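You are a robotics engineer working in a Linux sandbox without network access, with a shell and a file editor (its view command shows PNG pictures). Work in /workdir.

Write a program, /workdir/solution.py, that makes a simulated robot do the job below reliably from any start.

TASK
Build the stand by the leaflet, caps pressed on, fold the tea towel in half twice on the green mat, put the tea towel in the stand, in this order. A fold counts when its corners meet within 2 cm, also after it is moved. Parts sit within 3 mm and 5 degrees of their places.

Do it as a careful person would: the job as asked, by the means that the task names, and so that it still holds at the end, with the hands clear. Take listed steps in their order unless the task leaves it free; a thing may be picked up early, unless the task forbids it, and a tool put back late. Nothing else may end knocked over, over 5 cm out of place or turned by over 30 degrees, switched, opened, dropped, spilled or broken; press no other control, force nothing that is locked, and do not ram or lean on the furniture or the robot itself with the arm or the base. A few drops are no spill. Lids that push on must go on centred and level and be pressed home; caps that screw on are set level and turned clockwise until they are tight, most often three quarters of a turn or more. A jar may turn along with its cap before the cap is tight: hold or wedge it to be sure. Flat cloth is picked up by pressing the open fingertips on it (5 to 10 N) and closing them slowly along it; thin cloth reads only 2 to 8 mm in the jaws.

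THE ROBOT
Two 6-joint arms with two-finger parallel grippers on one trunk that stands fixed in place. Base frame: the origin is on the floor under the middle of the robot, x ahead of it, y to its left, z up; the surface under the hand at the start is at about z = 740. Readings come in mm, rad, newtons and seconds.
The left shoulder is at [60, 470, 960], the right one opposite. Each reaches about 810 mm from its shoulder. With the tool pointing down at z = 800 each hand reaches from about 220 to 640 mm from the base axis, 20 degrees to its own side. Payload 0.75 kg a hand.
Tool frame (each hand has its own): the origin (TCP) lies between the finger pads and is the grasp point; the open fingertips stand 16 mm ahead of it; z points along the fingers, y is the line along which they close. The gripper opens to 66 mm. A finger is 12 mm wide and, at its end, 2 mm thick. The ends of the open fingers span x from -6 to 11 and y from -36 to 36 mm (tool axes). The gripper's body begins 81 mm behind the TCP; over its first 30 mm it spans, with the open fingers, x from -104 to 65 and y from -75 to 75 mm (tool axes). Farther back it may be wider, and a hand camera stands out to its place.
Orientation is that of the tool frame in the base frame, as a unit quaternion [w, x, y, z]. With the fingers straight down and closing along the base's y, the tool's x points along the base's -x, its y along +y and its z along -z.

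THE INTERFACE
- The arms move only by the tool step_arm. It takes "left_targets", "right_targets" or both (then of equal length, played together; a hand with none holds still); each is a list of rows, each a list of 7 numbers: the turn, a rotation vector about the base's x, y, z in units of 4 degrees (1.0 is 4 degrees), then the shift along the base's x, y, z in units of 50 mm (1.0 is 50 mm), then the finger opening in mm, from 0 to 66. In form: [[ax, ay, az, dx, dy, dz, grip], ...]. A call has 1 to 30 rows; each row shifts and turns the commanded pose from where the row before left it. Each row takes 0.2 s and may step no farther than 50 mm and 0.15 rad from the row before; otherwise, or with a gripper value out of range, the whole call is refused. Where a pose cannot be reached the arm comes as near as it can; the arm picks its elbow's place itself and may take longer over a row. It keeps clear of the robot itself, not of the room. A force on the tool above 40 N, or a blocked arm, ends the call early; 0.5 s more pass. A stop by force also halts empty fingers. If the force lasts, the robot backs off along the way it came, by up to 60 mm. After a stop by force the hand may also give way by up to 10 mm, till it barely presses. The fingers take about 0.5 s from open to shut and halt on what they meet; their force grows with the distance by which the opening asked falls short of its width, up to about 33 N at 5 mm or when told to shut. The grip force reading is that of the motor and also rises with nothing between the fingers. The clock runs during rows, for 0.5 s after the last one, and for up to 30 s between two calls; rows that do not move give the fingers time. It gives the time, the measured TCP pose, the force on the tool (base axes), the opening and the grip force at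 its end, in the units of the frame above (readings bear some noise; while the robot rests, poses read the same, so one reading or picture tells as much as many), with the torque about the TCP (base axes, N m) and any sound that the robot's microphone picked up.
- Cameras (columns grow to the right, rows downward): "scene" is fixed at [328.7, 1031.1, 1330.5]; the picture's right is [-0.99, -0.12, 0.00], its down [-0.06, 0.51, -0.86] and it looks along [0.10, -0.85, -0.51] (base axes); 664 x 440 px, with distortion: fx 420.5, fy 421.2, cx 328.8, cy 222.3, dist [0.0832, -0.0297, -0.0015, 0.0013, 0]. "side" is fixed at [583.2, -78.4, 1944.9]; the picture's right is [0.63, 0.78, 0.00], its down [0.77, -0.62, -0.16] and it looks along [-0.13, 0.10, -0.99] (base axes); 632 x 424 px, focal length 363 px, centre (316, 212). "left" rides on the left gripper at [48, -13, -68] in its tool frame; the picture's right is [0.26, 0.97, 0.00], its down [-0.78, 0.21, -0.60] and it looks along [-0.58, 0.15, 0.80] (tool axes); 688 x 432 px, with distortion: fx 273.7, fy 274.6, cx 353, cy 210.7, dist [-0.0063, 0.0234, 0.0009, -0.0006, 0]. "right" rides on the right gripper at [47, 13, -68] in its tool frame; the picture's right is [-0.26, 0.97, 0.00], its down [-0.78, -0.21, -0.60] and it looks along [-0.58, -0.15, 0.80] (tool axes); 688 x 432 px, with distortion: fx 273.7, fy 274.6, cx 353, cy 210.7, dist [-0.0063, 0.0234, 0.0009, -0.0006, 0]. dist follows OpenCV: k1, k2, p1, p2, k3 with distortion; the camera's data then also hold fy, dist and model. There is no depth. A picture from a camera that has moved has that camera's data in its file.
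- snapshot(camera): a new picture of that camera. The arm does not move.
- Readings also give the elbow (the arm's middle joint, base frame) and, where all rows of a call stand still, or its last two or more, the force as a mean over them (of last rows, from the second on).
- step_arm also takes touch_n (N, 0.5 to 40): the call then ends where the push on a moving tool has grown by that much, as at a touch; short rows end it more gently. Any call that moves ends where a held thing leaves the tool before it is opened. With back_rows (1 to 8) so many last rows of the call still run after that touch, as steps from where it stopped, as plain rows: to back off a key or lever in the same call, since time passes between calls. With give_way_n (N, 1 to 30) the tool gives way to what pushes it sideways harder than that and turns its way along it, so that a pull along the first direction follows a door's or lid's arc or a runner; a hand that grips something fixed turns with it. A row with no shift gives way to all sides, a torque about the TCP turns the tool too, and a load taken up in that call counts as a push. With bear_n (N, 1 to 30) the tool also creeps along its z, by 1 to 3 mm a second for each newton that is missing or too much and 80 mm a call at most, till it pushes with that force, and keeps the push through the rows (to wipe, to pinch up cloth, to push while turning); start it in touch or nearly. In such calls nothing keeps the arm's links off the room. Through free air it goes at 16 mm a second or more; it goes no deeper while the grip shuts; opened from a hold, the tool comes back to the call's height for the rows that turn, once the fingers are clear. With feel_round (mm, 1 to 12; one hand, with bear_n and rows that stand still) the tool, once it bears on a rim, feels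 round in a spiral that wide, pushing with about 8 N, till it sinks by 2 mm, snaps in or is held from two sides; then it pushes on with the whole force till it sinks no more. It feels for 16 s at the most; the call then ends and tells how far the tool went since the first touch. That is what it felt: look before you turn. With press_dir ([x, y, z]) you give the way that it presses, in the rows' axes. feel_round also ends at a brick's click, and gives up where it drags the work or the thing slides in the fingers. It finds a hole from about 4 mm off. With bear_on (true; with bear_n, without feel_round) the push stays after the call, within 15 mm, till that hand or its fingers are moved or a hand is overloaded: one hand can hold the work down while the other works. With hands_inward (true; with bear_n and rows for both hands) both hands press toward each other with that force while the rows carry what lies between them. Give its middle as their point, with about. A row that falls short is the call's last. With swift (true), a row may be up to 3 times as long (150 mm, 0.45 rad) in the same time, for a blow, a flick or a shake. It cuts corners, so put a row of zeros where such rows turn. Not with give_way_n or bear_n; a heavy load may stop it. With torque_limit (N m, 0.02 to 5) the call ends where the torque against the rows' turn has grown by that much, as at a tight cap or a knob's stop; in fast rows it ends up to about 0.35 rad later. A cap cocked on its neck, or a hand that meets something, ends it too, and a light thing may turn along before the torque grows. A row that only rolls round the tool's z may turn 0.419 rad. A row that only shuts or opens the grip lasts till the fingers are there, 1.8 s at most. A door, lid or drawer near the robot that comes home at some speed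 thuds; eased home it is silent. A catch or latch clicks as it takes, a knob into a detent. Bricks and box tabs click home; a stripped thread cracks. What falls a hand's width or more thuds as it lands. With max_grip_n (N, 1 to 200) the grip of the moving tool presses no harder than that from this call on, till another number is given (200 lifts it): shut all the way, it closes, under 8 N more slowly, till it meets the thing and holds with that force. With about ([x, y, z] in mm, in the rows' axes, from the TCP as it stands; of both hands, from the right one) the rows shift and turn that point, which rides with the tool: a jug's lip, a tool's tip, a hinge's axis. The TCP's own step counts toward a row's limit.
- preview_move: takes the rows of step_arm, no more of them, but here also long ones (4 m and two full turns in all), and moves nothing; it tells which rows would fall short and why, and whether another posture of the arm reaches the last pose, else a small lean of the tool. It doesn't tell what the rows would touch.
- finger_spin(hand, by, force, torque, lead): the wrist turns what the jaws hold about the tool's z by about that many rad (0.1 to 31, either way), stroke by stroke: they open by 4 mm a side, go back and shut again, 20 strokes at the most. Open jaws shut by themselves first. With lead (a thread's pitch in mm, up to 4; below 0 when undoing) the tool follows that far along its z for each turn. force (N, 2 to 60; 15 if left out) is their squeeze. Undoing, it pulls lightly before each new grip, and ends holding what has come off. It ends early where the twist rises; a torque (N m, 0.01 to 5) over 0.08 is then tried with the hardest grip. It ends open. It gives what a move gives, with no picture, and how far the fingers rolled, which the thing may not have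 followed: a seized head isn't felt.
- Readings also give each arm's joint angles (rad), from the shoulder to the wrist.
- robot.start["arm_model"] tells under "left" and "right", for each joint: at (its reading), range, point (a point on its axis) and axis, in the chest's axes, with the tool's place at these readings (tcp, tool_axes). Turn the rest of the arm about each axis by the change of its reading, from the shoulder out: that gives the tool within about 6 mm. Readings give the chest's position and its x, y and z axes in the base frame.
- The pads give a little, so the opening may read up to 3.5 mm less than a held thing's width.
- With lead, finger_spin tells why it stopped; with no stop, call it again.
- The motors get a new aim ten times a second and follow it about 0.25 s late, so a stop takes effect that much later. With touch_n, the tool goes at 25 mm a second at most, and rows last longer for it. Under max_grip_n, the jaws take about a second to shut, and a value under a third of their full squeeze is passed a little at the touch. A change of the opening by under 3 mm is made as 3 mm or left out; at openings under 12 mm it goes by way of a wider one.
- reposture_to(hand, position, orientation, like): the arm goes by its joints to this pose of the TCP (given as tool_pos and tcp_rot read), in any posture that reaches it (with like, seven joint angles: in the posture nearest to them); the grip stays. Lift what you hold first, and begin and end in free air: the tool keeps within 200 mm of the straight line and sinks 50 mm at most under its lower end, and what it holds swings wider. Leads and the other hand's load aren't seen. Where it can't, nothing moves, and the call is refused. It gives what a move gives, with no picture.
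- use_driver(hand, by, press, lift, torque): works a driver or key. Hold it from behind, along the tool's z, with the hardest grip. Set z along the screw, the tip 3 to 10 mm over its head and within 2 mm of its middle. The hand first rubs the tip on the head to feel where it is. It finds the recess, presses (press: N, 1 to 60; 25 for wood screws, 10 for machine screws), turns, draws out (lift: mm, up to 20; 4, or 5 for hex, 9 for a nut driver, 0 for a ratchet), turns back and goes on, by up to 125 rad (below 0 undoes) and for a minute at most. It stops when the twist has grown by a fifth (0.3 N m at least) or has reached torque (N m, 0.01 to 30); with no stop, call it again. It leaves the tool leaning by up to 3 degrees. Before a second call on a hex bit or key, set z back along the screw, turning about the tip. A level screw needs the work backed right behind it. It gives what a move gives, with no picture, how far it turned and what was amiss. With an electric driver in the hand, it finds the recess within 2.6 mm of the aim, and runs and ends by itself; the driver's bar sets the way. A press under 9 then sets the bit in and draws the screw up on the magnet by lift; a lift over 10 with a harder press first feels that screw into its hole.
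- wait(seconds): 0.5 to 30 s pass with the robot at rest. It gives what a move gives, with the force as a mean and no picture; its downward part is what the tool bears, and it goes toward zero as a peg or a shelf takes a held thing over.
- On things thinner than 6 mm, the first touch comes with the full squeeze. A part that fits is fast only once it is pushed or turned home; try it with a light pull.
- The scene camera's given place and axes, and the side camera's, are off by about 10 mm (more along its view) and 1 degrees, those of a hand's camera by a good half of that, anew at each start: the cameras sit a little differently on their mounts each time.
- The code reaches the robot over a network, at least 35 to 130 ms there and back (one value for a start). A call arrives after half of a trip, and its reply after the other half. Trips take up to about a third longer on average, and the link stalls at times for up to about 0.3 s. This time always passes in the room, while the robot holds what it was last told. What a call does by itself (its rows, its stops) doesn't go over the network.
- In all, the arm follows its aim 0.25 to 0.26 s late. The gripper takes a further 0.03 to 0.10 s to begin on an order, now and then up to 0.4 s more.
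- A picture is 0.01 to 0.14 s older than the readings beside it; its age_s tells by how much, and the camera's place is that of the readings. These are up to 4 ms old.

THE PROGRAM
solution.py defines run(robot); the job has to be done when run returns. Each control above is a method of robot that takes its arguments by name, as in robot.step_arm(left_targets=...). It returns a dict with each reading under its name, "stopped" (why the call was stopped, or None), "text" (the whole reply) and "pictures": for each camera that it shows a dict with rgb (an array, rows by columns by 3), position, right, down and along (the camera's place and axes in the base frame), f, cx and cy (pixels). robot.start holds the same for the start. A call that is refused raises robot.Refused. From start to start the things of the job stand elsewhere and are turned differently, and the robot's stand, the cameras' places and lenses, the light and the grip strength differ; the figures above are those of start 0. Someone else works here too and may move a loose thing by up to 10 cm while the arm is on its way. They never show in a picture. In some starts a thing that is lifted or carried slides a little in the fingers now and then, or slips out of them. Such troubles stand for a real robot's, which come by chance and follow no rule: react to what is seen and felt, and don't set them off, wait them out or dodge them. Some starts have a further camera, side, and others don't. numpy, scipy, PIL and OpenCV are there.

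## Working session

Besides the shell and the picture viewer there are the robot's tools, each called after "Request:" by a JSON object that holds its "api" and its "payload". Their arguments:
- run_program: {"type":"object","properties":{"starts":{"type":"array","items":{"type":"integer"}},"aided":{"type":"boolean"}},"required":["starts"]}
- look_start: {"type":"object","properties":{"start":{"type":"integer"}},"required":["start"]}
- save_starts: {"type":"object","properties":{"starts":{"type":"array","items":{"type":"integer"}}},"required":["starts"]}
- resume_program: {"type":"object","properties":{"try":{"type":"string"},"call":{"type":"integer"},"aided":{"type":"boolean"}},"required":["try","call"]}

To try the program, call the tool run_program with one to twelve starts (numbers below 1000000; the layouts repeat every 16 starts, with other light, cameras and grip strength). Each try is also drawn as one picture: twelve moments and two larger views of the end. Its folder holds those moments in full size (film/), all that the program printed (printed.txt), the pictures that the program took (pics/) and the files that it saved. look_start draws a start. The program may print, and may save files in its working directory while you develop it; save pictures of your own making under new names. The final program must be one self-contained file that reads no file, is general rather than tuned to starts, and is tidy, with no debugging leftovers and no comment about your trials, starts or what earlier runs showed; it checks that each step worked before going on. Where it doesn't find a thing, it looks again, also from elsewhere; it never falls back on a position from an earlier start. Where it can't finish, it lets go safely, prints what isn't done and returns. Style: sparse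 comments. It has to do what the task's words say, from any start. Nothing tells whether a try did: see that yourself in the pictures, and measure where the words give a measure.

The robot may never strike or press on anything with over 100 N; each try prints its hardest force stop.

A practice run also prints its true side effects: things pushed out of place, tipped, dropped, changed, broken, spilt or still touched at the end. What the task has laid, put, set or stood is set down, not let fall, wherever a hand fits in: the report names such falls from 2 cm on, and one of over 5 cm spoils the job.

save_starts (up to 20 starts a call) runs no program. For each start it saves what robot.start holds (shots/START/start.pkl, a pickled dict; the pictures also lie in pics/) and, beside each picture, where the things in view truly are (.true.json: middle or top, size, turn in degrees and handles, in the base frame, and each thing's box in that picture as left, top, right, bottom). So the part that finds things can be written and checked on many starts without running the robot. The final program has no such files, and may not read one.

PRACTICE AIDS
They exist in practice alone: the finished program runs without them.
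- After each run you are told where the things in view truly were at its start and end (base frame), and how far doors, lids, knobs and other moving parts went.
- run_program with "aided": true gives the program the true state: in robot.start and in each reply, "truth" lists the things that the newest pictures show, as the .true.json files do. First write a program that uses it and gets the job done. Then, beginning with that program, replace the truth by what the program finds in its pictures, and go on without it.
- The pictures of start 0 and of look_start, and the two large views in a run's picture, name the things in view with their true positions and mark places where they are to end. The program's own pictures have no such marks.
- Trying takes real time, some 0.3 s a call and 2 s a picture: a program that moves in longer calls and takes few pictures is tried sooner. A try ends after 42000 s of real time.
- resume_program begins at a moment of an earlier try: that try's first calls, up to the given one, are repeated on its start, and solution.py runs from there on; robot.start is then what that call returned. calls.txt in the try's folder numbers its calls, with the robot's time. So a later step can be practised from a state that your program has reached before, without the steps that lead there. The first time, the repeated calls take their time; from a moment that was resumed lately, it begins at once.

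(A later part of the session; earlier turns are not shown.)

```bash
cd /workdir/dev && cat > t134.py <<'EOF'
# per OPEN measurement: measured vs true layer offsets
import re,sys,glob,numpy as np
for r in sys.argv[1:]:
  for d in sorted(glob.glob(f'/workdir/runs/{r}*')):
    L=open(d+'/log.txt',errors='ignore').read().split('\n'); f=lambda v:','.join(f'{x:.0f}' for x in v)
    far=max([0]+[k for k,m in enumerate(L) if m.startswith('FAR [')])
    out='';last=None
    for i,l in enumerate(L):
        if not l.startswith('OPEN') or i<far or not L[i+1].startswith('PEEK'): continue
        ang=np.radians(float(l.split(']')[1].split()[0])); sh=float(l.split()[-1]); le=float(l.split()[-3])
        c=np.array(eval(L[i+1].split()[3]),float)[[0,3,2,1]]; q=c[1:]-c[0]
        e=-q[:,0]*np.sin(ang)+q[:,1]*np.cos(ang); s=q[:,0]*np.cos(ang)+q[:,1]*np.sin(ang)
        w=max(np.linalg.norm(a-b) for a in c for b in c)
        out+=(' ||' if last and l[5]!=last else '')+f' [{sh:.0f}/{le:.0f} e{f(e)} w{w:.0f}]'; last=l[5]
    print(d[-3:],out)
EOF
python3 t134.py 143 144 147; python3 t128.py; python3 t129.py 277:1121 271:1043 276:894
```

```text
246  [16/1 e-3,-3,-21 w25] [10/1 e-2,-1,-12 w19] [10/1 e-1,6,-7 w15] || [24/12 e-10,-9,-27 w32] [6/13 e-6,-6,-13 w24]
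247  [18/8 e-0,-13,-18 w22] [6/9 e-0,-6,-9 w16] || [24/10 e-12,-20,-28 w32] [4/9 e-5,-6,-10 w19]
248  [22/3 e-4,-15,-27 w29] [8/2 e-2,-6,-10 w15] || [20/5 e-12,-16,-24 w26] [4/2 e-6,-7,-10 w16]
249  [26/2 e-4,-9,-29 w31] [16/1 e4,4,-12 w17] [12/1 e4,7,-4 w11] [6/1 e3,7,-2 w13] || [18/6 e-6,-3,-19 w23] [4/4 e-6,-3,-6 w17]
250  [24/10 e-2,-7,-31 w37] [22/1 e-4,-9,-29 w34] [8/1 e3,4,-10 w21] || [16/1 e-5,-2,-18 w27] [2/1 e-1,5,-0 w21]
251  [16/11 e-3,-6,-19 w23] [18/1 e-2,-8,-24 w29] [4/1 e-1,-1,-7 w13] || [14/6 e-7,-6,-18 w21] [2/2 e-8,-7,-11 w16]
252  [24/2 e-5,-9,-28 w30] [12/3 e3,4,-11 w19] [4/3 e1,5,-3 w10] || [14/10 e-7,-8,-20 w24] [4/9 e-7,-4,-9 w16]
253  [24/2 e-8,-11,-27 w30] [4/2 e1,-0,-6 w16] || [18/1 e-15,-12,-21 w27] [0/1 e-11,-5,-1 w18]
254  [24/2 e-6,-9,-28 w29] [16/1 e10,9,-8 w21] [14/2 e10,10,-6 w21] [6/4 e8,12,3 w15] || [10/18 e-5,-2,-12 w25] [0/14 e-5,-2,-4 w23]
255  [18/4 e-6,-1,-17 w20] [6/2 e-5,2,-5 w16] || [12/15 e-12,-4,-12 w21] [2/13 e-12,-1,-2 w22]
256  [0/10 e-3,3,4 w19] [2/2 e-3,2,3 w16] || [2/2 e-10,-4,-4 w23]
257  [22/2 e-4,-11,-24 w27] [6/2 e0,1,-6 w14] || [24/4 e-6,-10,-25 w27] [6/9 e-4,-4,-12 w19]
258  [6/13 e-1,-6,-10 w19] [10/2 e-1,-10,-16 w21] [6/3 e-0,-3,-8 w14] || [14/10 e-6,-9,-20 w26] [0/2 e-4,-4,-6 w14]
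259  [22/6 e-7,-5,-31 w37] [6/6 e-3,1,-7 w13] || [20/10 e-10,-7,-24 w29] [6/9 e-8,-4,-10 w18]
260  [22/6 e-2,1,-21 w24] [14/4 e-2,4,-6 w14] [10/2 e-1,6,-2 w11] || [14/2 e-10,0,-14 w17] [2/2 e-10,1,-4 w15]
261  [26/11 e-4,-11,-26 w27] [26/11 e-4,-12,-27 w29] [26/11 e-4,-12,-26 w28] [26/11 e-4,-11,-26 w28] [24/11 e-4,-12,-26 w28] [24/11 e-4,-11,-25 w27]
262  [18/12 e-2,-1,-26 w38] [18/1 e-3,-5,-22 w25] [18/1 e7,15,-9 w28] [16/1 e7,20,1 w21] [12/1 e5,20,6 w21] || [14/1 e-3,3,-13 w18] [12/0 e-5,8,-4 w19]
263  [16/12 e-4,-11,-16 w21] [16/1 e-3,-10,-17 w21] [4/2 e-4,-6,-8 w13] || [14/10 e-12,-10,-19 w23] [16/9 e-13,-8,-10 w17]
264  [18/10 e-2,-11,-19 w22] [18/4 e-2,-12,-21 w24] [6/4 e-1,-4,-8 w14] || [14/14 e-5,-8,-18 w24] [16/2 e-6,-9,-21 w24] [4/2 e-2,-3,-9 w17]
265  [24/2 e-3,-10,-29 w31] [16/2 e0,-1,-20 w23] [14/2 e-1,2,-15 w19] [8/2 e-2,1,-9 w13] || [14/24 e-7,-1,-14 w17] [-2/8 e-2,2,1 w13]
266  [22/4 e-7,-7,-25 w28] [12/4 e0,5,-5 w15] [2/4 e0,7,3 w13] || [10/2 e-12,-4,-12 w19] [2/2 e-12,0,-4 w20]
267  [20/6 e-5,-4,-25 w27] [16/4 e-0,4,-13 w18] [14/6 e-1,4,-10 w15] [10/8 e-1,4,-8 w14] || [20/30 e-8,-2,-21 w23] [8/4 e-4,1,-5 w12]
268  [18/6 e-2,-10,-21 w24] [4/1 e-2,-4,-7 w14] || [10/2 e-10,-11,-16 w20] [4/2 e-7,-8,-8 w15]
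269  [22/7 e-0,-2,-23 w25] [12/4 e2,8,0 w18] [6/5 e2,11,5 w20] || [10/3 e-4,10,-4 w17] [0/1 e-5,11,7 w16]
270  [18/14 e-2,-3,-20 w23] [22/1 e-3,-6,-26 w28] [16/0 e-2,-3,-20 w22] [6/2 e-2,-1,-7 w12] || [12/1 e-6,-5,-14 w18] [-2/1 e-6,-2,-3 w12]
271  [22/6 e-2,-8,-25 w27] [14/6 e7,6,-5 w17] [10/7 e8,9,-0 w18] || [14/13 e-3,-1,-16 w21] [16/2 e-3,-6,-20 w25] [12/2 e-8,5,-9 w34]
272  [26/8 e-1,-7,-28 w30] [16/7 e4,9,-3 w15] [14/7 e6,16,2 w18] [6/8 e6,29,20 w30] || [12/6 e-4,12,-2 w19] [-2/6 e-5,13,10 w18]
273  [22/4 e-6,-15,-28 w30] [8/4 e-4,-6,-11 w17] || [16/4 e-8,-12,-21 w23] [4/2 e-8,-7,-10 w16]
274  [28/4 e-2,-12,-29 w31] [16/5 e6,6,-11 w21] [10/6 e5,9,-1 w13] || [20/15 e-6,-9,-24 w30] [20/1 e-4,-8,-23 w26] [6/4 e1,-1,-8 w15]
275  [24/5 e-4,-2,-26 w28] [14/4 e-1,2,-12 w16] [8/6 e-2,3,-9 w15] || [18/10 e-7,-7,-22 w27] [2/7 e-4,-2,-8 w17]
276  [20/12 e-5,-5,-22 w26] [18/2 e-6,-6,-25 w32] [6/1 e-4,-2,-10 w22] || [18/2 e-6,-2,-21 w26] [4/3 e-7,-3,-10 w22]
277  [26/4 e-5,-17,-30 w31] [8/2 e-2,-10,-13 w16] || [-24/-13 e-10,-17,-34 w36]
278  [20/6 e-4,-3,-23 w26] [10/6 e-0,4,-8 w13] [8/6 e-1,3,-7 w12] || [18/8 e-6,-3,-19 w22] [2/7 e-5,-1,-9 w16]
279  [18/16 e-4,-17,-20 w22] [18/10 e-3,-16,-20 w21] [6/11 e-1,-8,-8 w17] || [16/8 e-10,-18,-20 w22] [8/0 e-10,-10,-13 w18]
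280 
281  [26/16 e-2,-12,-34 w43] [28/1 e0,-12,-33 w37] [18/1 e-0,-2,-20 w23] [4/2 e-0,-0,-7 w15] || [20/6 e-7,-9,-23 w26] [6/6 e-3,-4,-11 w17]
648
```

View /workdir/view/a.png

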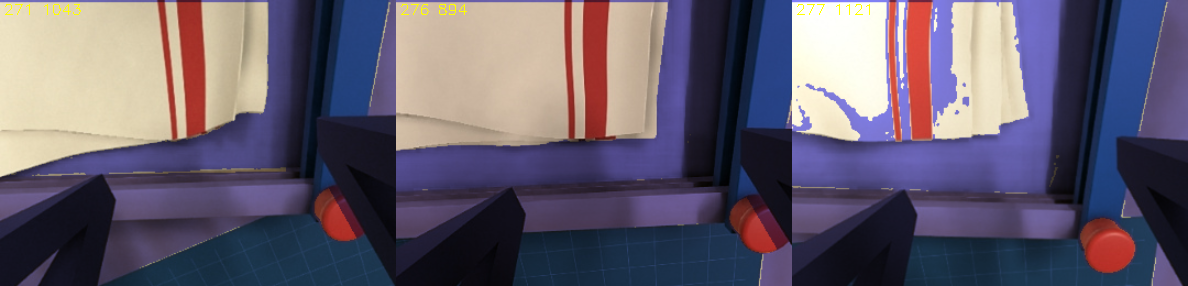

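```bash
cd /workdir/dev && sed -n 1,110p ../src/c_shot.py; cat > t135.py <<'EOF'
from lib import *
D=pickle.load(open('/workdir/view/standshots.pkl','rb')); seen=set()
for d,e,stand,o in D:
    if e[2]!='open' or e[3]!='right' or d in seen: continue
    seen.add(d); s=shot_of(e); c=towel_of(s)
    if c is None: continue
    loc=apply(inverse(stand),c[0])
    cl=apply(stand,[[loc[0]+x,loc[1]-y,6] for x in range(75,130,3) for y in range(15,50,3)])
    fl=apply(stand,[[loc[0]+x,min(loc[1]+y,86),0] for x in range(-12,60,3) for y in range(16,22,2)])
    T=s.tinted(); gb=np.log(T[1]/T[2]).astype(np.float32)
    if np.median(lookup(s.smooth,s.project(cl)),0).max()>225: print(d,s.arm.tint,np.median(lookup(s.smooth,s.project(cl)),0).round(),np.percentile(lookup(s.smooth,s.project(fl)),80,axis=0).round(),np.percentile(lookup(gb,s.project(cl)),[10,50]).round(3)*100,np.percentile(lookup(gb,s.project(fl)),[50]).round(3)*100)
EOF
python3 t135.py
```

```text
# ---------------------------------------------------------------- pictures

UNSEEN, DARK, RED, TEAL, GREEN, WOOD, PALE = range(7)
CREAM = np.array([1.04, 1.0, 0.89])
FINGER = (np.array([[8.5, 0, 16.5], [8.5, 2.5, 16.5], [-6.5, 0, 16], [-34, 8, -46], [-30, 10, -80],
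                    [20, 24, -36], [16, 11, -21], [10, 60, -70]]),
          np.array([[17, 18, -29], [17, 45, -33], [14, 75, -44], [20, 10, -62], [10, 60, -70]]))


class Shot:
    """A picture of a hand camera, with the camera's calibrated pose."""

    def __init__(self, picture, arm):
        self.arm, self.opening = arm, arm.opening
        self.rgb = np.ascontiguousarray(picture['rgb'])
        self.lens = np.array([[picture['f'], 0, picture['cx']], [0, picture.get('fy', picture['f']), picture['cy']], [0, 0, 1]])
        self.dist = np.array(picture.get('dist', np.zeros(5)), float)
        self.read = arm.ik(camera_pose(picture) @ inverse(arm.mount))
        self.locate()
        self.smooth = cv2.GaussianBlur(self.rgb.astype(np.float32), (0, 0), 0.6)
        self.clear = self.beside_fingers()

    def locate(self):
        self.camera = self.arm.true_camera(self.read)
        self.tool = self.arm.fk(self.read + self.arm.offsets(self.read))

    def beside_fingers(self):
        mask = np.ones(self.rgb.shape[:2], np.uint8)
        for hull, side in itertools.product(FINGER, (-1, 1)):
            local = apply(inverse(self.camera) @ self.tool, (hull + [0, self.opening / 2, 0]) * [1, side, 1])
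            pixels = local[:, :2] / np.maximum(local[:, 2:], 2) * np.diag(self.lens)[:2] + self.lens[:2, 2]
            cv2.fillConvexPoly(mask, cv2.convexHull(pixels.round().astype(np.int32)), 0)
        return cv2.erode(mask, np.ones((5, 5)), borderValue=0)

    def cover(self, solids, pose):
        """The pixels that convex solids, each given by points on it, cover at pose."""
        mask = np.zeros_like(self.clear)
        for points in solids:
            points = apply(pose, points)
            ahead = points[(points - self.camera[:3, 3]) @ self.camera[:3, 2] > 10]
            if len(ahead):
                cv2.fillConvexPoly(mask, cv2.convexHull((8 * self.project(ahead)).round().astype(np.int32)), 1, shift=3)
        return mask

    def without(self, solids, pose):
        """The same picture with the pixels of those solids left out."""
        other = copy.copy(self)
        other.clear = self.clear & (1 - cv2.dilate(self.cover(solids, pose), np.ones((15, 15))))
        other.__dict__.pop('colours', None)
        return other

    def tinted(self):
        """Red, green and blue without the colour cast; red that is burnt out is guessed from the other two."""
        red, green, blue = np.moveaxis(self.smooth * self.arm.tint + 1, -1, 0)
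        return np.where(self.smooth[..., 0] > 243, np.maximum(red, green * np.sqrt(green / blue)), red), green, blue

    def colours(self):
        """The colour class of each pixel."""
        red, green, blue = self.tinted()
        bright = green > 0.5 * np.percentile(green[self.clear > 0], 95)
        warm, glare = np.log(red / blue), self.smooth[..., :2].min(2) > 235
        classes = np.select(
            [(red > 1.7 * green) & (red > 45), (red < 0.68 * green) & (blue > 0.87 * green) & (green > 30),
             (red < 0.72 * green) & (green > 30), (warm > 0.24) & (red > green) & (red > 60), bright & (red > 0.92 * green) | glare],
            [RED, TEAL, GREEN, WOOD, PALE], DARK)
        return classes.astype(np.uint8) * self.clear

    def colour_at(self, points):
        return lookup(self.colours, self.project(points), cv2.INTER_NEAREST)

    def project(self, points):
        """Pixels of points in the base frame; far outside the picture for points beside or behind it."""
        local = (np.asarray(points, float) - self.camera[:3, 3]) @ self.camera[:3, :3]
        depth = np.maximum(local[..., 2], 1e-3)
        x, y = np.clip(local[..., 0] / depth, -3, 3), np.clip(local[..., 1] / depth, -3, 3)
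        k1, k2, p1, p2, k3 = self.dist
        r2 = np.minimum(x * x + y * y, 3.0)
        radial = 1 + r2 * (k1 + r2 * (k2 + r2 * k3))
        u = x * radial + 2 * p1 * x * y + p2 * (r2 + 2 * x * x)
        v = y * radial + p1 * (r2 + 2 * y * y) + 2 * p2 * x * y
        pixels = np.stack([u * self.lens[0, 0] + self.lens[0, 2], v * self.lens[1, 1] + self.lens[1, 2]], -1)
        return np.where(local[..., 2:] > 1, pixels, -1e4)

    def rays(self, pixels):
        flat = cv2.undistortPoints(np.asarray(pixels, float).reshape(-1, 1, 2), self.lens, self.dist)[:, 0]
        return np.c_[flat, np.ones(len(flat))] @ self.camera[:3, :3].T

    def on_plane(self, pixels, z):
        rays = self.rays(pixels)
        return self.camera[:3, 3] + rays * ((z - self.camera[2, 3]) / np.minimum(rays[:, 2:], -1e-3))


def lookup(image, pixels, smooth=cv2.INTER_LINEAR):
    """Values of an image at pixels of any shape; zero outside it."""
    grid = np.asarray(pixels, np.float32)
    flat = grid if grid.ndim == 3 else grid.reshape(-1, 1, 2)
    return cv2.remap(image, flat, None, smooth).reshape(grid.shape[:-1] + image.shape[2:])


class Chart:
    """A level grid of points, for seeing pictures as from straight above."""

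    def __init__(self, low, high, cell):
        self.low, self.cell = np.array(low[:2], float), cell
        self.x, self.y = np.meshgrid(np.arange(low[0], high[0], cell), np.arange(low[1], high[1], cell))

    def pixels(self, shot, z):
142_start234 [0.96 1.   1.08] [245. 229. 190.] [182. 170. 148.] [10.6 11.1] [7.9]
142_start238 [0.95 1.   1.07] [248. 226. 188.] [164. 150. 132.] [ 0.  11.5] [6.5]
142_start243 [0.96 1.   1.07] [252. 234. 196.] [200. 186. 163.] [ 4.  10.5] [7.6]
142_start245 [0.96 1.   1.06] [238. 220. 185.] [158. 146. 128.] [10.4 11.2] [7.5]
143_start247 [1.04 1.   1.  ] [233. 232. 210.] [150. 152. 145.] [9.  9.8] [6.7]
143_start249 [1.   1.   1.07] [237. 231. 194.] [192. 186. 163.] [ 9.  10.7] [6.9]
143_start255 [0.98 1.   1.04] [254. 247. 214.] [164. 157. 141.] [ 7.  10.6] [7.3]
143_start256 [1.   1.   1.03] [240. 233. 204.] [202. 196. 179.] [ 9.6 10.4] [10.3]
144_start263 [1.   1.   1.06] [236. 228. 192.] [187. 184. 163.] [10.4 11. ] [5.8]
144_start265 [1.04 1.   1.05] [224. 225. 192.] [176. 177. 157.] [ 9.1 10.8] [7.]
144_start267 [0.99 1.   1.02] [254. 249. 219.] [207. 203. 192.] [ 4.4 10.3] [5.3]
144_start268 [0.97 1.   1.03] [246. 231. 200.] [190. 181. 165.] [ 9.6 11.1] [6.6]
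147_start270 [0.97 1.   1.06] [231. 216. 183.] [191. 179. 159.] [ 9.3 10.9] [6.]
147_start271 [0.98 1.   1.05] [231. 219. 187.] [177. 169. 151.] [10.1 11.2] [6.7]
147_start272 [0.98 1.   1.01] [230. 217. 191.] [163. 156. 146.] [11.2 11.7] [7.4]
147_start273 [1.04 1.   0.98] [224. 228. 214.] [180. 182. 175.] [7.2 8.7] [6.]
147_start277 [0.98 1.   1.04] [254. 255. 242.] [211. 201. 183.] [-2.  1.] [6.5]
```

```bash
cd /workdir && python3 - <<'EOF'
exec(open('dev/ed.py').read())
sub('src/e_find.py',
 ("""            grey = (shot.colours == PALE) & (dim > 0.03) & (green - blue < np.maximum(0.085, 0.073 + 0.06 * dim))
""","""            grey = (shot.colours == PALE) & (green - blue < np.maximum(0.085, 0.073 + 0.06 * dim))
            grey &= (dim > 0.03) & (shot.smooth[..., 1] < 240)
"""),
 ("""            cloth = np.flatnonzero(np.isin(colours, (PALE, RED, WOOD)).mean(0) > 0.5)
            band = np.flatnonzero(np.convolve((colours == RED).mean(0), np.ones(8), 'valid') > 6.8)
            if len(cloth) and len(band):
""","""            band = np.flatnonzero(np.convolve((colours == RED).mean(0), np.ones(8), 'valid') > 6.8)
            if len(band):
                cloth = band[0] + np.flatnonzero(np.isin(colours[:, band[0]:], (PALE, RED, WOOD)).mean(0) > 0.5)
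"""))
sub('src/h_towel.py',
 ("if share < 0.35 or short > 45:","if share < 0.35 or not -9 < short < 45:"),
 ("""            self.jog(arm, corner, min(short, 22) + (10 if stowed else 6 - 1.4 * jut[1]), P['rub'][4])
""","""            self.jog(arm, corner, min(short, 22) + (10 if stowed else 6 - 1.4 * jut[1]), P['rub'][4])
            if stowed:
                peek(self, 'uncombed')  #dev
                self.comb(arm, corner)
"""),
 ("""    def find_folded(self):
""","""    def comb(self, arm, corner):
        \"\"\"Strokes over hems that a jog has bent up at a corner in the stand, and presses them flat.\"\"\"
        inset = max(10, apply(inverse(self.stand), corner[:3, 3])[1] - 70)
        poses = [tip_pose(apply(corner, [-inset, y, z]), bearing(corner[:, 0])) for y, z in ((-50, 60), (-50, 16), (-5, 16), (-5, 6))]
        poses = [leaned(arm, pose, apply(pose, TIP * UP), 0.05) for pose in poses]
        self.jaws(arm, 0)
        self.move(arm, *poses[:2], speed=80)
        self.settle(arm, within=2, tries=3)
        self.move(arm, *poses[2:], speed=40)
        self.move_together({arm: poses[-1:] * 3}, speed=0, push={arm: -5 * UP})
        say('COMB', tips(arm) - apply(poses[-1], TIP * UP), arm.force); self.shoot(arm, 'comb')  #dev
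        self.move(arm, raised(arm.pose, 15), raised(arm.pose, 60), speed=60)
        arm.grip = OPEN

    def find_folded(self):
"""),
 ("""        watch(self, self.left, apply(self.stand, [-10, 130, 20]), -1.2, 400, 45)  #dev
""",""),
 ("""            peek(self, 'stow', ())  #dev
""",""),
 ("peek(self, 'stowed'); self.watcher = None; self.rest(self.left)  #dev","peek(self, 'stowed')  #dev"))
EOF
grep -n "watch\|self.look.*#dev\|measure_layers.*#dev\|find_stowed.*#dev" src/*.py | cut -c1-170; grep -a -h "^JOG" runs/14[47]*/log.txt | awk '{print $(NF-1)}' | sort -n | uniq -c | tr '\n' ';'
```

```text
src/h_towel.py:195:        for arm in self.arms: self.look(arm, apply(edge, [-10, arm.side * 185, 0]), -0.3 * arm.side, 140, 14, 8, 'near1')  #dev
src/h_towel.py:264:        """The right hand lays the right end on the left one, which the left hand watches."""
src/h_towel.py:283:                self.measure_layers(self.left, corner)  #dev
src/h_towel.py:286:        watch(self, self.left, apply(far, [-25, -10, 15]), bearing(-far[:, 0]) + 0.2, 250, 45)  #dev
src/h_towel.py:304:        self.watcher = None  #dev
src/h_towel.py:318:        watch(self, self.left, apply(far, [-25, -10, 15]), bearing(-far[:, 0]) + 0.2, 250, 45); peek(self, 'done'); self.watcher = None  #dev
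src/h_towel.py:323:        watch(self, self.left, apply(self.folded, [40, 85, 5]), -np.pi / 2 + 0.2, 180, 50); peek(self, 'jogged'); self.watcher = None  #dev
src/h_towel.py:497:        peek(self, 'rejogged'); self.find_stowed()  #dev
      1 -17.5;      1 -17.42;      1 -10.0;      1 -9.96;      1 -7.46;      3 -5.0;      1 -4.98;      1 -2.5;      1 -2.49;     66 0.0;      1 7.5;      2 10.0;      1 12.44;      1 12.5;      1 14.93;      2 14.94;      1 19.88;      1 22.5;      1 27.5;      1 39.75;      1 39.76;      2 40.0;
```

```bash
cd /workdir && python3 - <<'EOF'
exec(open('dev/ed.py').read())
f='src/h_towel.py'
between(f,"P = dict(aside","STAND_BOX =","""PINCH, PINCH_AHEAD, PINCH_ASIDE = 48.0, 18.0, 12.0
SCOOP, SCOOPED_HEM, JOG_INSET, LAYER = 64.0, 58.0, 22.0, 0.9
# Stops of the held far edge: x from where it is to end, height, pitch and roll.
LAY_OUT = (120, 238, 35, 0), (65, 208, 30, 0), (0, 183, 22, 0), (-75, 158, 12, 0), (-141, 140, 5, 0)
# Stops of the held closed corner: its place in the stand's frame and the share of its turn.
STOW = (-10, 110, 82, 0), (-17, 25, 80, 0.2), (-6, -52, 72, 0.55), (30, -76, 58, 0.85), (62, -76, 44, 1), (82, -70, 34, 1)
""")
sub(f,
 ("P['ahead'], 0, 0]) + (P['aside'] + PINCH)","PINCH_AHEAD, 0, 0]) + (PINCH_ASIDE + PINCH)"),
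 ("2 * TOWEL[0] - P['ahead']","2 * TOWEL[0] - PINCH_AHEAD"),
 ("both(*P['lay'])","both(*LAY_OUT)"),
 ('''            """Each stop: where the held edge is, from where it is to end, its height and the added pitch and roll."""\n''',""),
 ("frame(P['release'])","frame([2, 1, 0])"),
 ("(0, 24, 5, P['roll']), (1, 8, 0, P['roll'] / 2)","(0, 24, 5, 15), (1, 8, 0, 7.5)"),
 ("""        for arm in self.arms: self.look(arm, apply(edge, [-10, arm.side * 185, 0]), -0.3 * arm.side, 140, 14, 8, 'near1')  #dev\n""",""),
 ("poses(2, P['taut'],","poses(2, 7,"),
 ("""        opening, half_shut = P['scoop2'], P['switch']
        inward, pin = edge[:3, 0], apply(edge, [opening - P['outside'], 0, 0])""","""        inward, pin, widths = edge[:3, 0], apply(edge, [SCOOP - 6, 0, 0]), np.linspace(SCOOP, 28, 14)"""),
 ("-P['force2'] * UP","-10 * UP"),
 ("2.4 * width / opening","2.4 * width / SCOOP"),
 ("for width in np.linspace(opening, half_shut, 14)]","for width in widths]"),
 ("raised(poses[0], 14), opening=opening)","raised(poses[0], 14), opening=SCOOP)"),
 ("grips={arm: half_shut}","grips={arm: widths[-1]}"),
 ("in P['ups']:","in (6, 9, 11):"),
 ("speed=0, grips={arm: opening})","speed=0, grips={arm: SCOOP})"),
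 ("arm, hem = self.right, P['hem2']","arm = self.right"),
 ("-P['across2']","-8"),
 ("P['reach']","275"),
 ("[x - hem, -P['aim2'], height]","[x - SCOOPED_HEM, -11, height]"),
 ("short + 5, P['rub'][2])","short + 5, 2)"),
 ("""                self.measure_layers(self.left, corner)  #dev\n""",""),
 ("""        watch(self, self.left, apply(far, [-25, -10, 15]), bearing(-far[:, 0]) + 0.2, 250, 45)  #dev
        roll, low = P['roll2'], P['low']
        self.move(arm, *path((-60, 80, 0), (-25, 45, roll), (-6, 24, roll), (0, 14, roll)), speed=60)""","""        self.rest(self.left)
        self.move(arm, *path((-60, 80, 0), (-25, 45, 0), (-6, 24, 0), (0, 14, 0)), speed=60)"""),
 ("path((0, low, roll))","path((0, 9, 0))"),
 ("which the left hand watches.","which the left hand looks at and evens out meanwhile."),
 ("        self.watcher = None  #dev\n",""),
 ("in P['lanes']:","in (0, -100, 10), (-20, -85, 7), (20, -85, 7):"),
 ("watch(self, self.left, apply(far, [-25, -10, 15]), bearing(-far[:, 0]) + 0.2, 250, 45); peek(self, 'done'); self.watcher = None","peek(self, 'done')"),
 ("watch(self, self.left, apply(self.folded, [40, 85, 5]), -np.pi / 2 + 0.2, 180, 50); peek(self, 'jogged'); self.watcher = None","peek(self, 'jogged')"),
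 ("ledge + 7, P['rub'][4])","ledge + 7, 4)"),
 ("jut[1]), P['rub'][4])","jut[1]), 4)"),
 ("def jog(self, arm, corner, travel, thickness):","def jog(self, arm, corner, travel, layers):"),
 ("[-JOG_INSET, P['stop'], -1]","[-JOG_INSET, 4, -1]"),
 ("push={arm: -P['twist'] * UP}","push={arm: -12 * UP}"),
 ("poses[1:], P['twist'], 60)","poses[1:], 12, 60)"),
 ("peek(self, 'rejogged'); self.find_stowed()  #dev","peek(self, 'rejogged')  #dev"),
 ("""        options = [[frame(stop, spin(-corner[:3, 0] * thickness / (width + 2))) @ tip_pose(-width / 2 * corner[:3, 1], heading, pitch)
                    for width in widths] for pitch in sorted(rad(np.arange(-20, 41, 2.5)), key=abs)]
        margins = [min(0.1, *map(arm.margin, poses)) for poses in options]
        if max(margins) < 0:
            return
        poses = options[np.argmax(margins)]
""","""        poses = best_pitched(arm, lambda pitch: [frame(stop, spin(-corner[:3, 0] * layers * LAYER / (width + 2)))
                                                 @ tip_pose(-width / 2 * corner[:3, 1], heading, pitch) for width in widths])
        if min(map(arm.margin, poses)) < 0:
            return
"""),
 ("""        poses = [tip_pose(apply(corner, [-inset, y, z]), bearing(corner[:, 0])) for y, z in ((-50, 60), (-50, 16), (-5, 16), (-5, 6))]
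        poses = [leaned(arm, pose, apply(pose, TIP * UP), 0.05) for pose in poses]
""","""        points = apply(corner, [[-inset, y, z] for y, z in ((-50, 60), (-50, 16), (-5, 16), (-5, 6))])
        poses = best_pitched(arm, lambda pitch: [tip_pose(point, bearing(corner[:, 0]), pitch) for point in points])
"""),
 ("""def tips(arm):
""",'''def best_pitched(arm, path):
    """path(pitch) at the least pitch that leaves the joints room."""
    options = map(path, sorted(rad(np.arange(-20, 41, 2.5)), key=abs))
    return max(options, key=lambda poses: min(0.1, *map(arm.margin, poses)))


def tips(arm):
'''))
sub('src/g_build.py',("        self.trials = []  #dev\n",""),("            aim = shifted(aim, self.trials.pop(0) if self.trials else np.zeros(3))  #dev\n",""))
EOF
grep -n "P\[" src/*.py; cat dev/build.py; cat src/a_geom.py | sed -n 1,60p; python3 dev/build.py dev/devtools.py dev/e64.py; cd dev; python3 t129.py 277:1121; cat > t136.py <<'EOF'
from lib import *
D=pickle.load(open('/workdir/view/standshots.pkl','rb'))
for d,e,stand,o in D:
    if e[2]!='open' or e[3]!='right' or not o or d<'147': continue
    v=[float(x) for x in re.findall(r'-?\d+\.\d*',o)]
    s=shot_of(e); view=StandView([s],frame([435,0,740]),stand); c=frame([*v[:2],753],rz(rad(v[2])))
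    f,share=view.corner(c,1,(50,30),40); c=frame(f[:3,3],c[:3,:3]); print(d[-3:],round(float(share),2),view.shortfall(c),v[-1],end='; ')
EOF
python3 t136.py | sed 's/np.float64//g'
```

```text
src/h_towel.py:465:        for *stop, share in P['stops']:
import sys,glob,re
# usage: build.py [final] [extra files...]
args=sys.argv[1:]; final='final' in args; extra=[a for a in args if a!='final']
src=''.join(open(f).read() for f in sorted(glob.glob('/workdir/src/*.py')))
for f in extra: src+='\n\n'+open(f).read()
if final:
    src='\n'.join(l for l in src.split('\n') if not l.rstrip().endswith('#dev'))
    src=re.sub(r'\n{4,}','\n\n\n',src); src=src.replace('Rotation\n\n\nTABLE','Rotation\n\nTABLE')
compile(src,'s','exec')
open('/workdir/solution.py','w').write(src)
"""Builds the tea towel stand, folds the towel twice and lays it in the stand.

Lengths are in mm. Poses are 4 x 4 matrices in the base frame.
"""
import contextlib
import copy
import functools
import itertools
import re

import cv2
import numpy as np
from scipy.optimize import least_squares
from scipy.spatial.transform import Rotation

import pickle, time, traceback  #dev
LOG = open('log.txt', 'w') if __name__ != 'sol' else None  #dev
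KEPT = []  #dev
def say(*a):  #dev
    with np.printoptions(precision=2, suppress=True, linewidth=250):  #dev
        print(*[round(x, 2) if isinstance(x, float) else x for x in a], file=LOG, flush=True)  #dev
def packed(rgb):  #dev
    return cv2.imencode('.jpg', np.ascontiguousarray(rgb[..., ::-1]), [cv2.IMWRITE_JPEG_QUALITY, 95, cv2.IMWRITE_JPEG_SAMPLING_FACTOR, 0x111111])[1]  #dev
def keep(*a):  #dev
    if LOG:  #dev
        with open('log.pkl', 'ab') as f:  #dev
            pickle.dump(a, f)  #dev

TABLE = 740.0
UP = np.array([0.0, 0.0, 1.0])
rad, deg, norm = np.radians, np.degrees, np.linalg.norm


class Trouble(Exception):
    """A step that did not work."""


# ---------------------------------------------------------------- geometry

def rx(a):
    c, s = np.cos(a), np.sin(a)
    return np.array([[1, 0, 0], [0, c, -s], [0, s, c]])


def ry(a):
    c, s = np.cos(a), np.sin(a)
    return np.array([[c, 0, s], [0, 1, 0], [-s, 0, c]])


def rz(a):
    c, s = np.cos(a), np.sin(a)
    return np.array([[c, -s, 0], [s, c, 0], [0, 0, 1]])


def spin(vector):
    return cv2.Rodrigues(np.asarray(vector, float))[0]


def turn_of(matrix):
    return Rotation.from_matrix(matrix[:3, :3]).as_rotvec()
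270 0.8 ((-2.0), (10.5)) 11.5; 270 0.88 ((-4.0), (-1.5)) -1.5; 271 0.88 ((-1.0), (14.5)) 14.5; 271 0.79 ((0.0), (17.5)) 16.5; 271 0.64 ((-4.0), (10.5)) 11.5; 272 0.83 ((0.0), (11.5)) 11.5; 272 0.85 ((-3.0), (-0.5)) -1.5; 273 0.8 ((-1.0), (16.5)) 16.5; 273 0.81 ((-5.0), (4.5)) 4.5; 274 0.84 ((-2.0), (19.5)) 20.5; 274 0.87 ((-1.0), (19.5)) 20.5; 274 0.83 ((1.0), (5.5)) 5.5; 275 0.82 ((-1.0), (17.5)) 18.5; 275 0.82 ((-2.0), (2.5)) 2.5; 276 0.9 ((-1.0), (17.5)) 17.5; 276 0.9 ((-1.0), (4.5)) 4.5; 277 0.73 ((-5.0), (26.5)) -23.5; 278 0.78 ((-2.0), (17.5)) 17.5; 278 0.74 ((-4.0), (2.5)) 2.5; 279 0.81 ((-4.0), (15.5)) 15.5; 279 0.61 ((5.0), (9.5)) 8.5; 281 0.77 ((-1.0), (20.5)) 20.5; 281 0.78 ((-4.0), (4.5)) 5.5; 
```

```bash
cd /workdir && sed -i "s/in P\['stops'\]:/in STOW:/" src/h_towel.py && python3 dev/build.py dev/devtools.py dev/e64.py && python3 - <<'EOF'
import ast,builtins
src=open('/workdir/solution.py').read(); t=ast.parse(src)
defined=set(dir(builtins))
for n in ast.walk(t):
    if isinstance(n,(ast.FunctionDef,ast.ClassDef)): defined.add(n.name)
    if isinstance(n,ast.Name) and isinstance(n.ctx,ast.Store): defined.add(n.id)
    if isinstance(n,ast.arg): defined.add(n.arg)
    if isinstance(n,ast.alias): defined.add((n.asname or n.name).split('.')[0])
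    if isinstance(n,ast.ExceptHandler) and n.name: defined.add(n.name)
print({n.id for n in ast.walk(t) if isinstance(n,ast.Name) and n.id not in defined})
EOF
```

```text
set()
```

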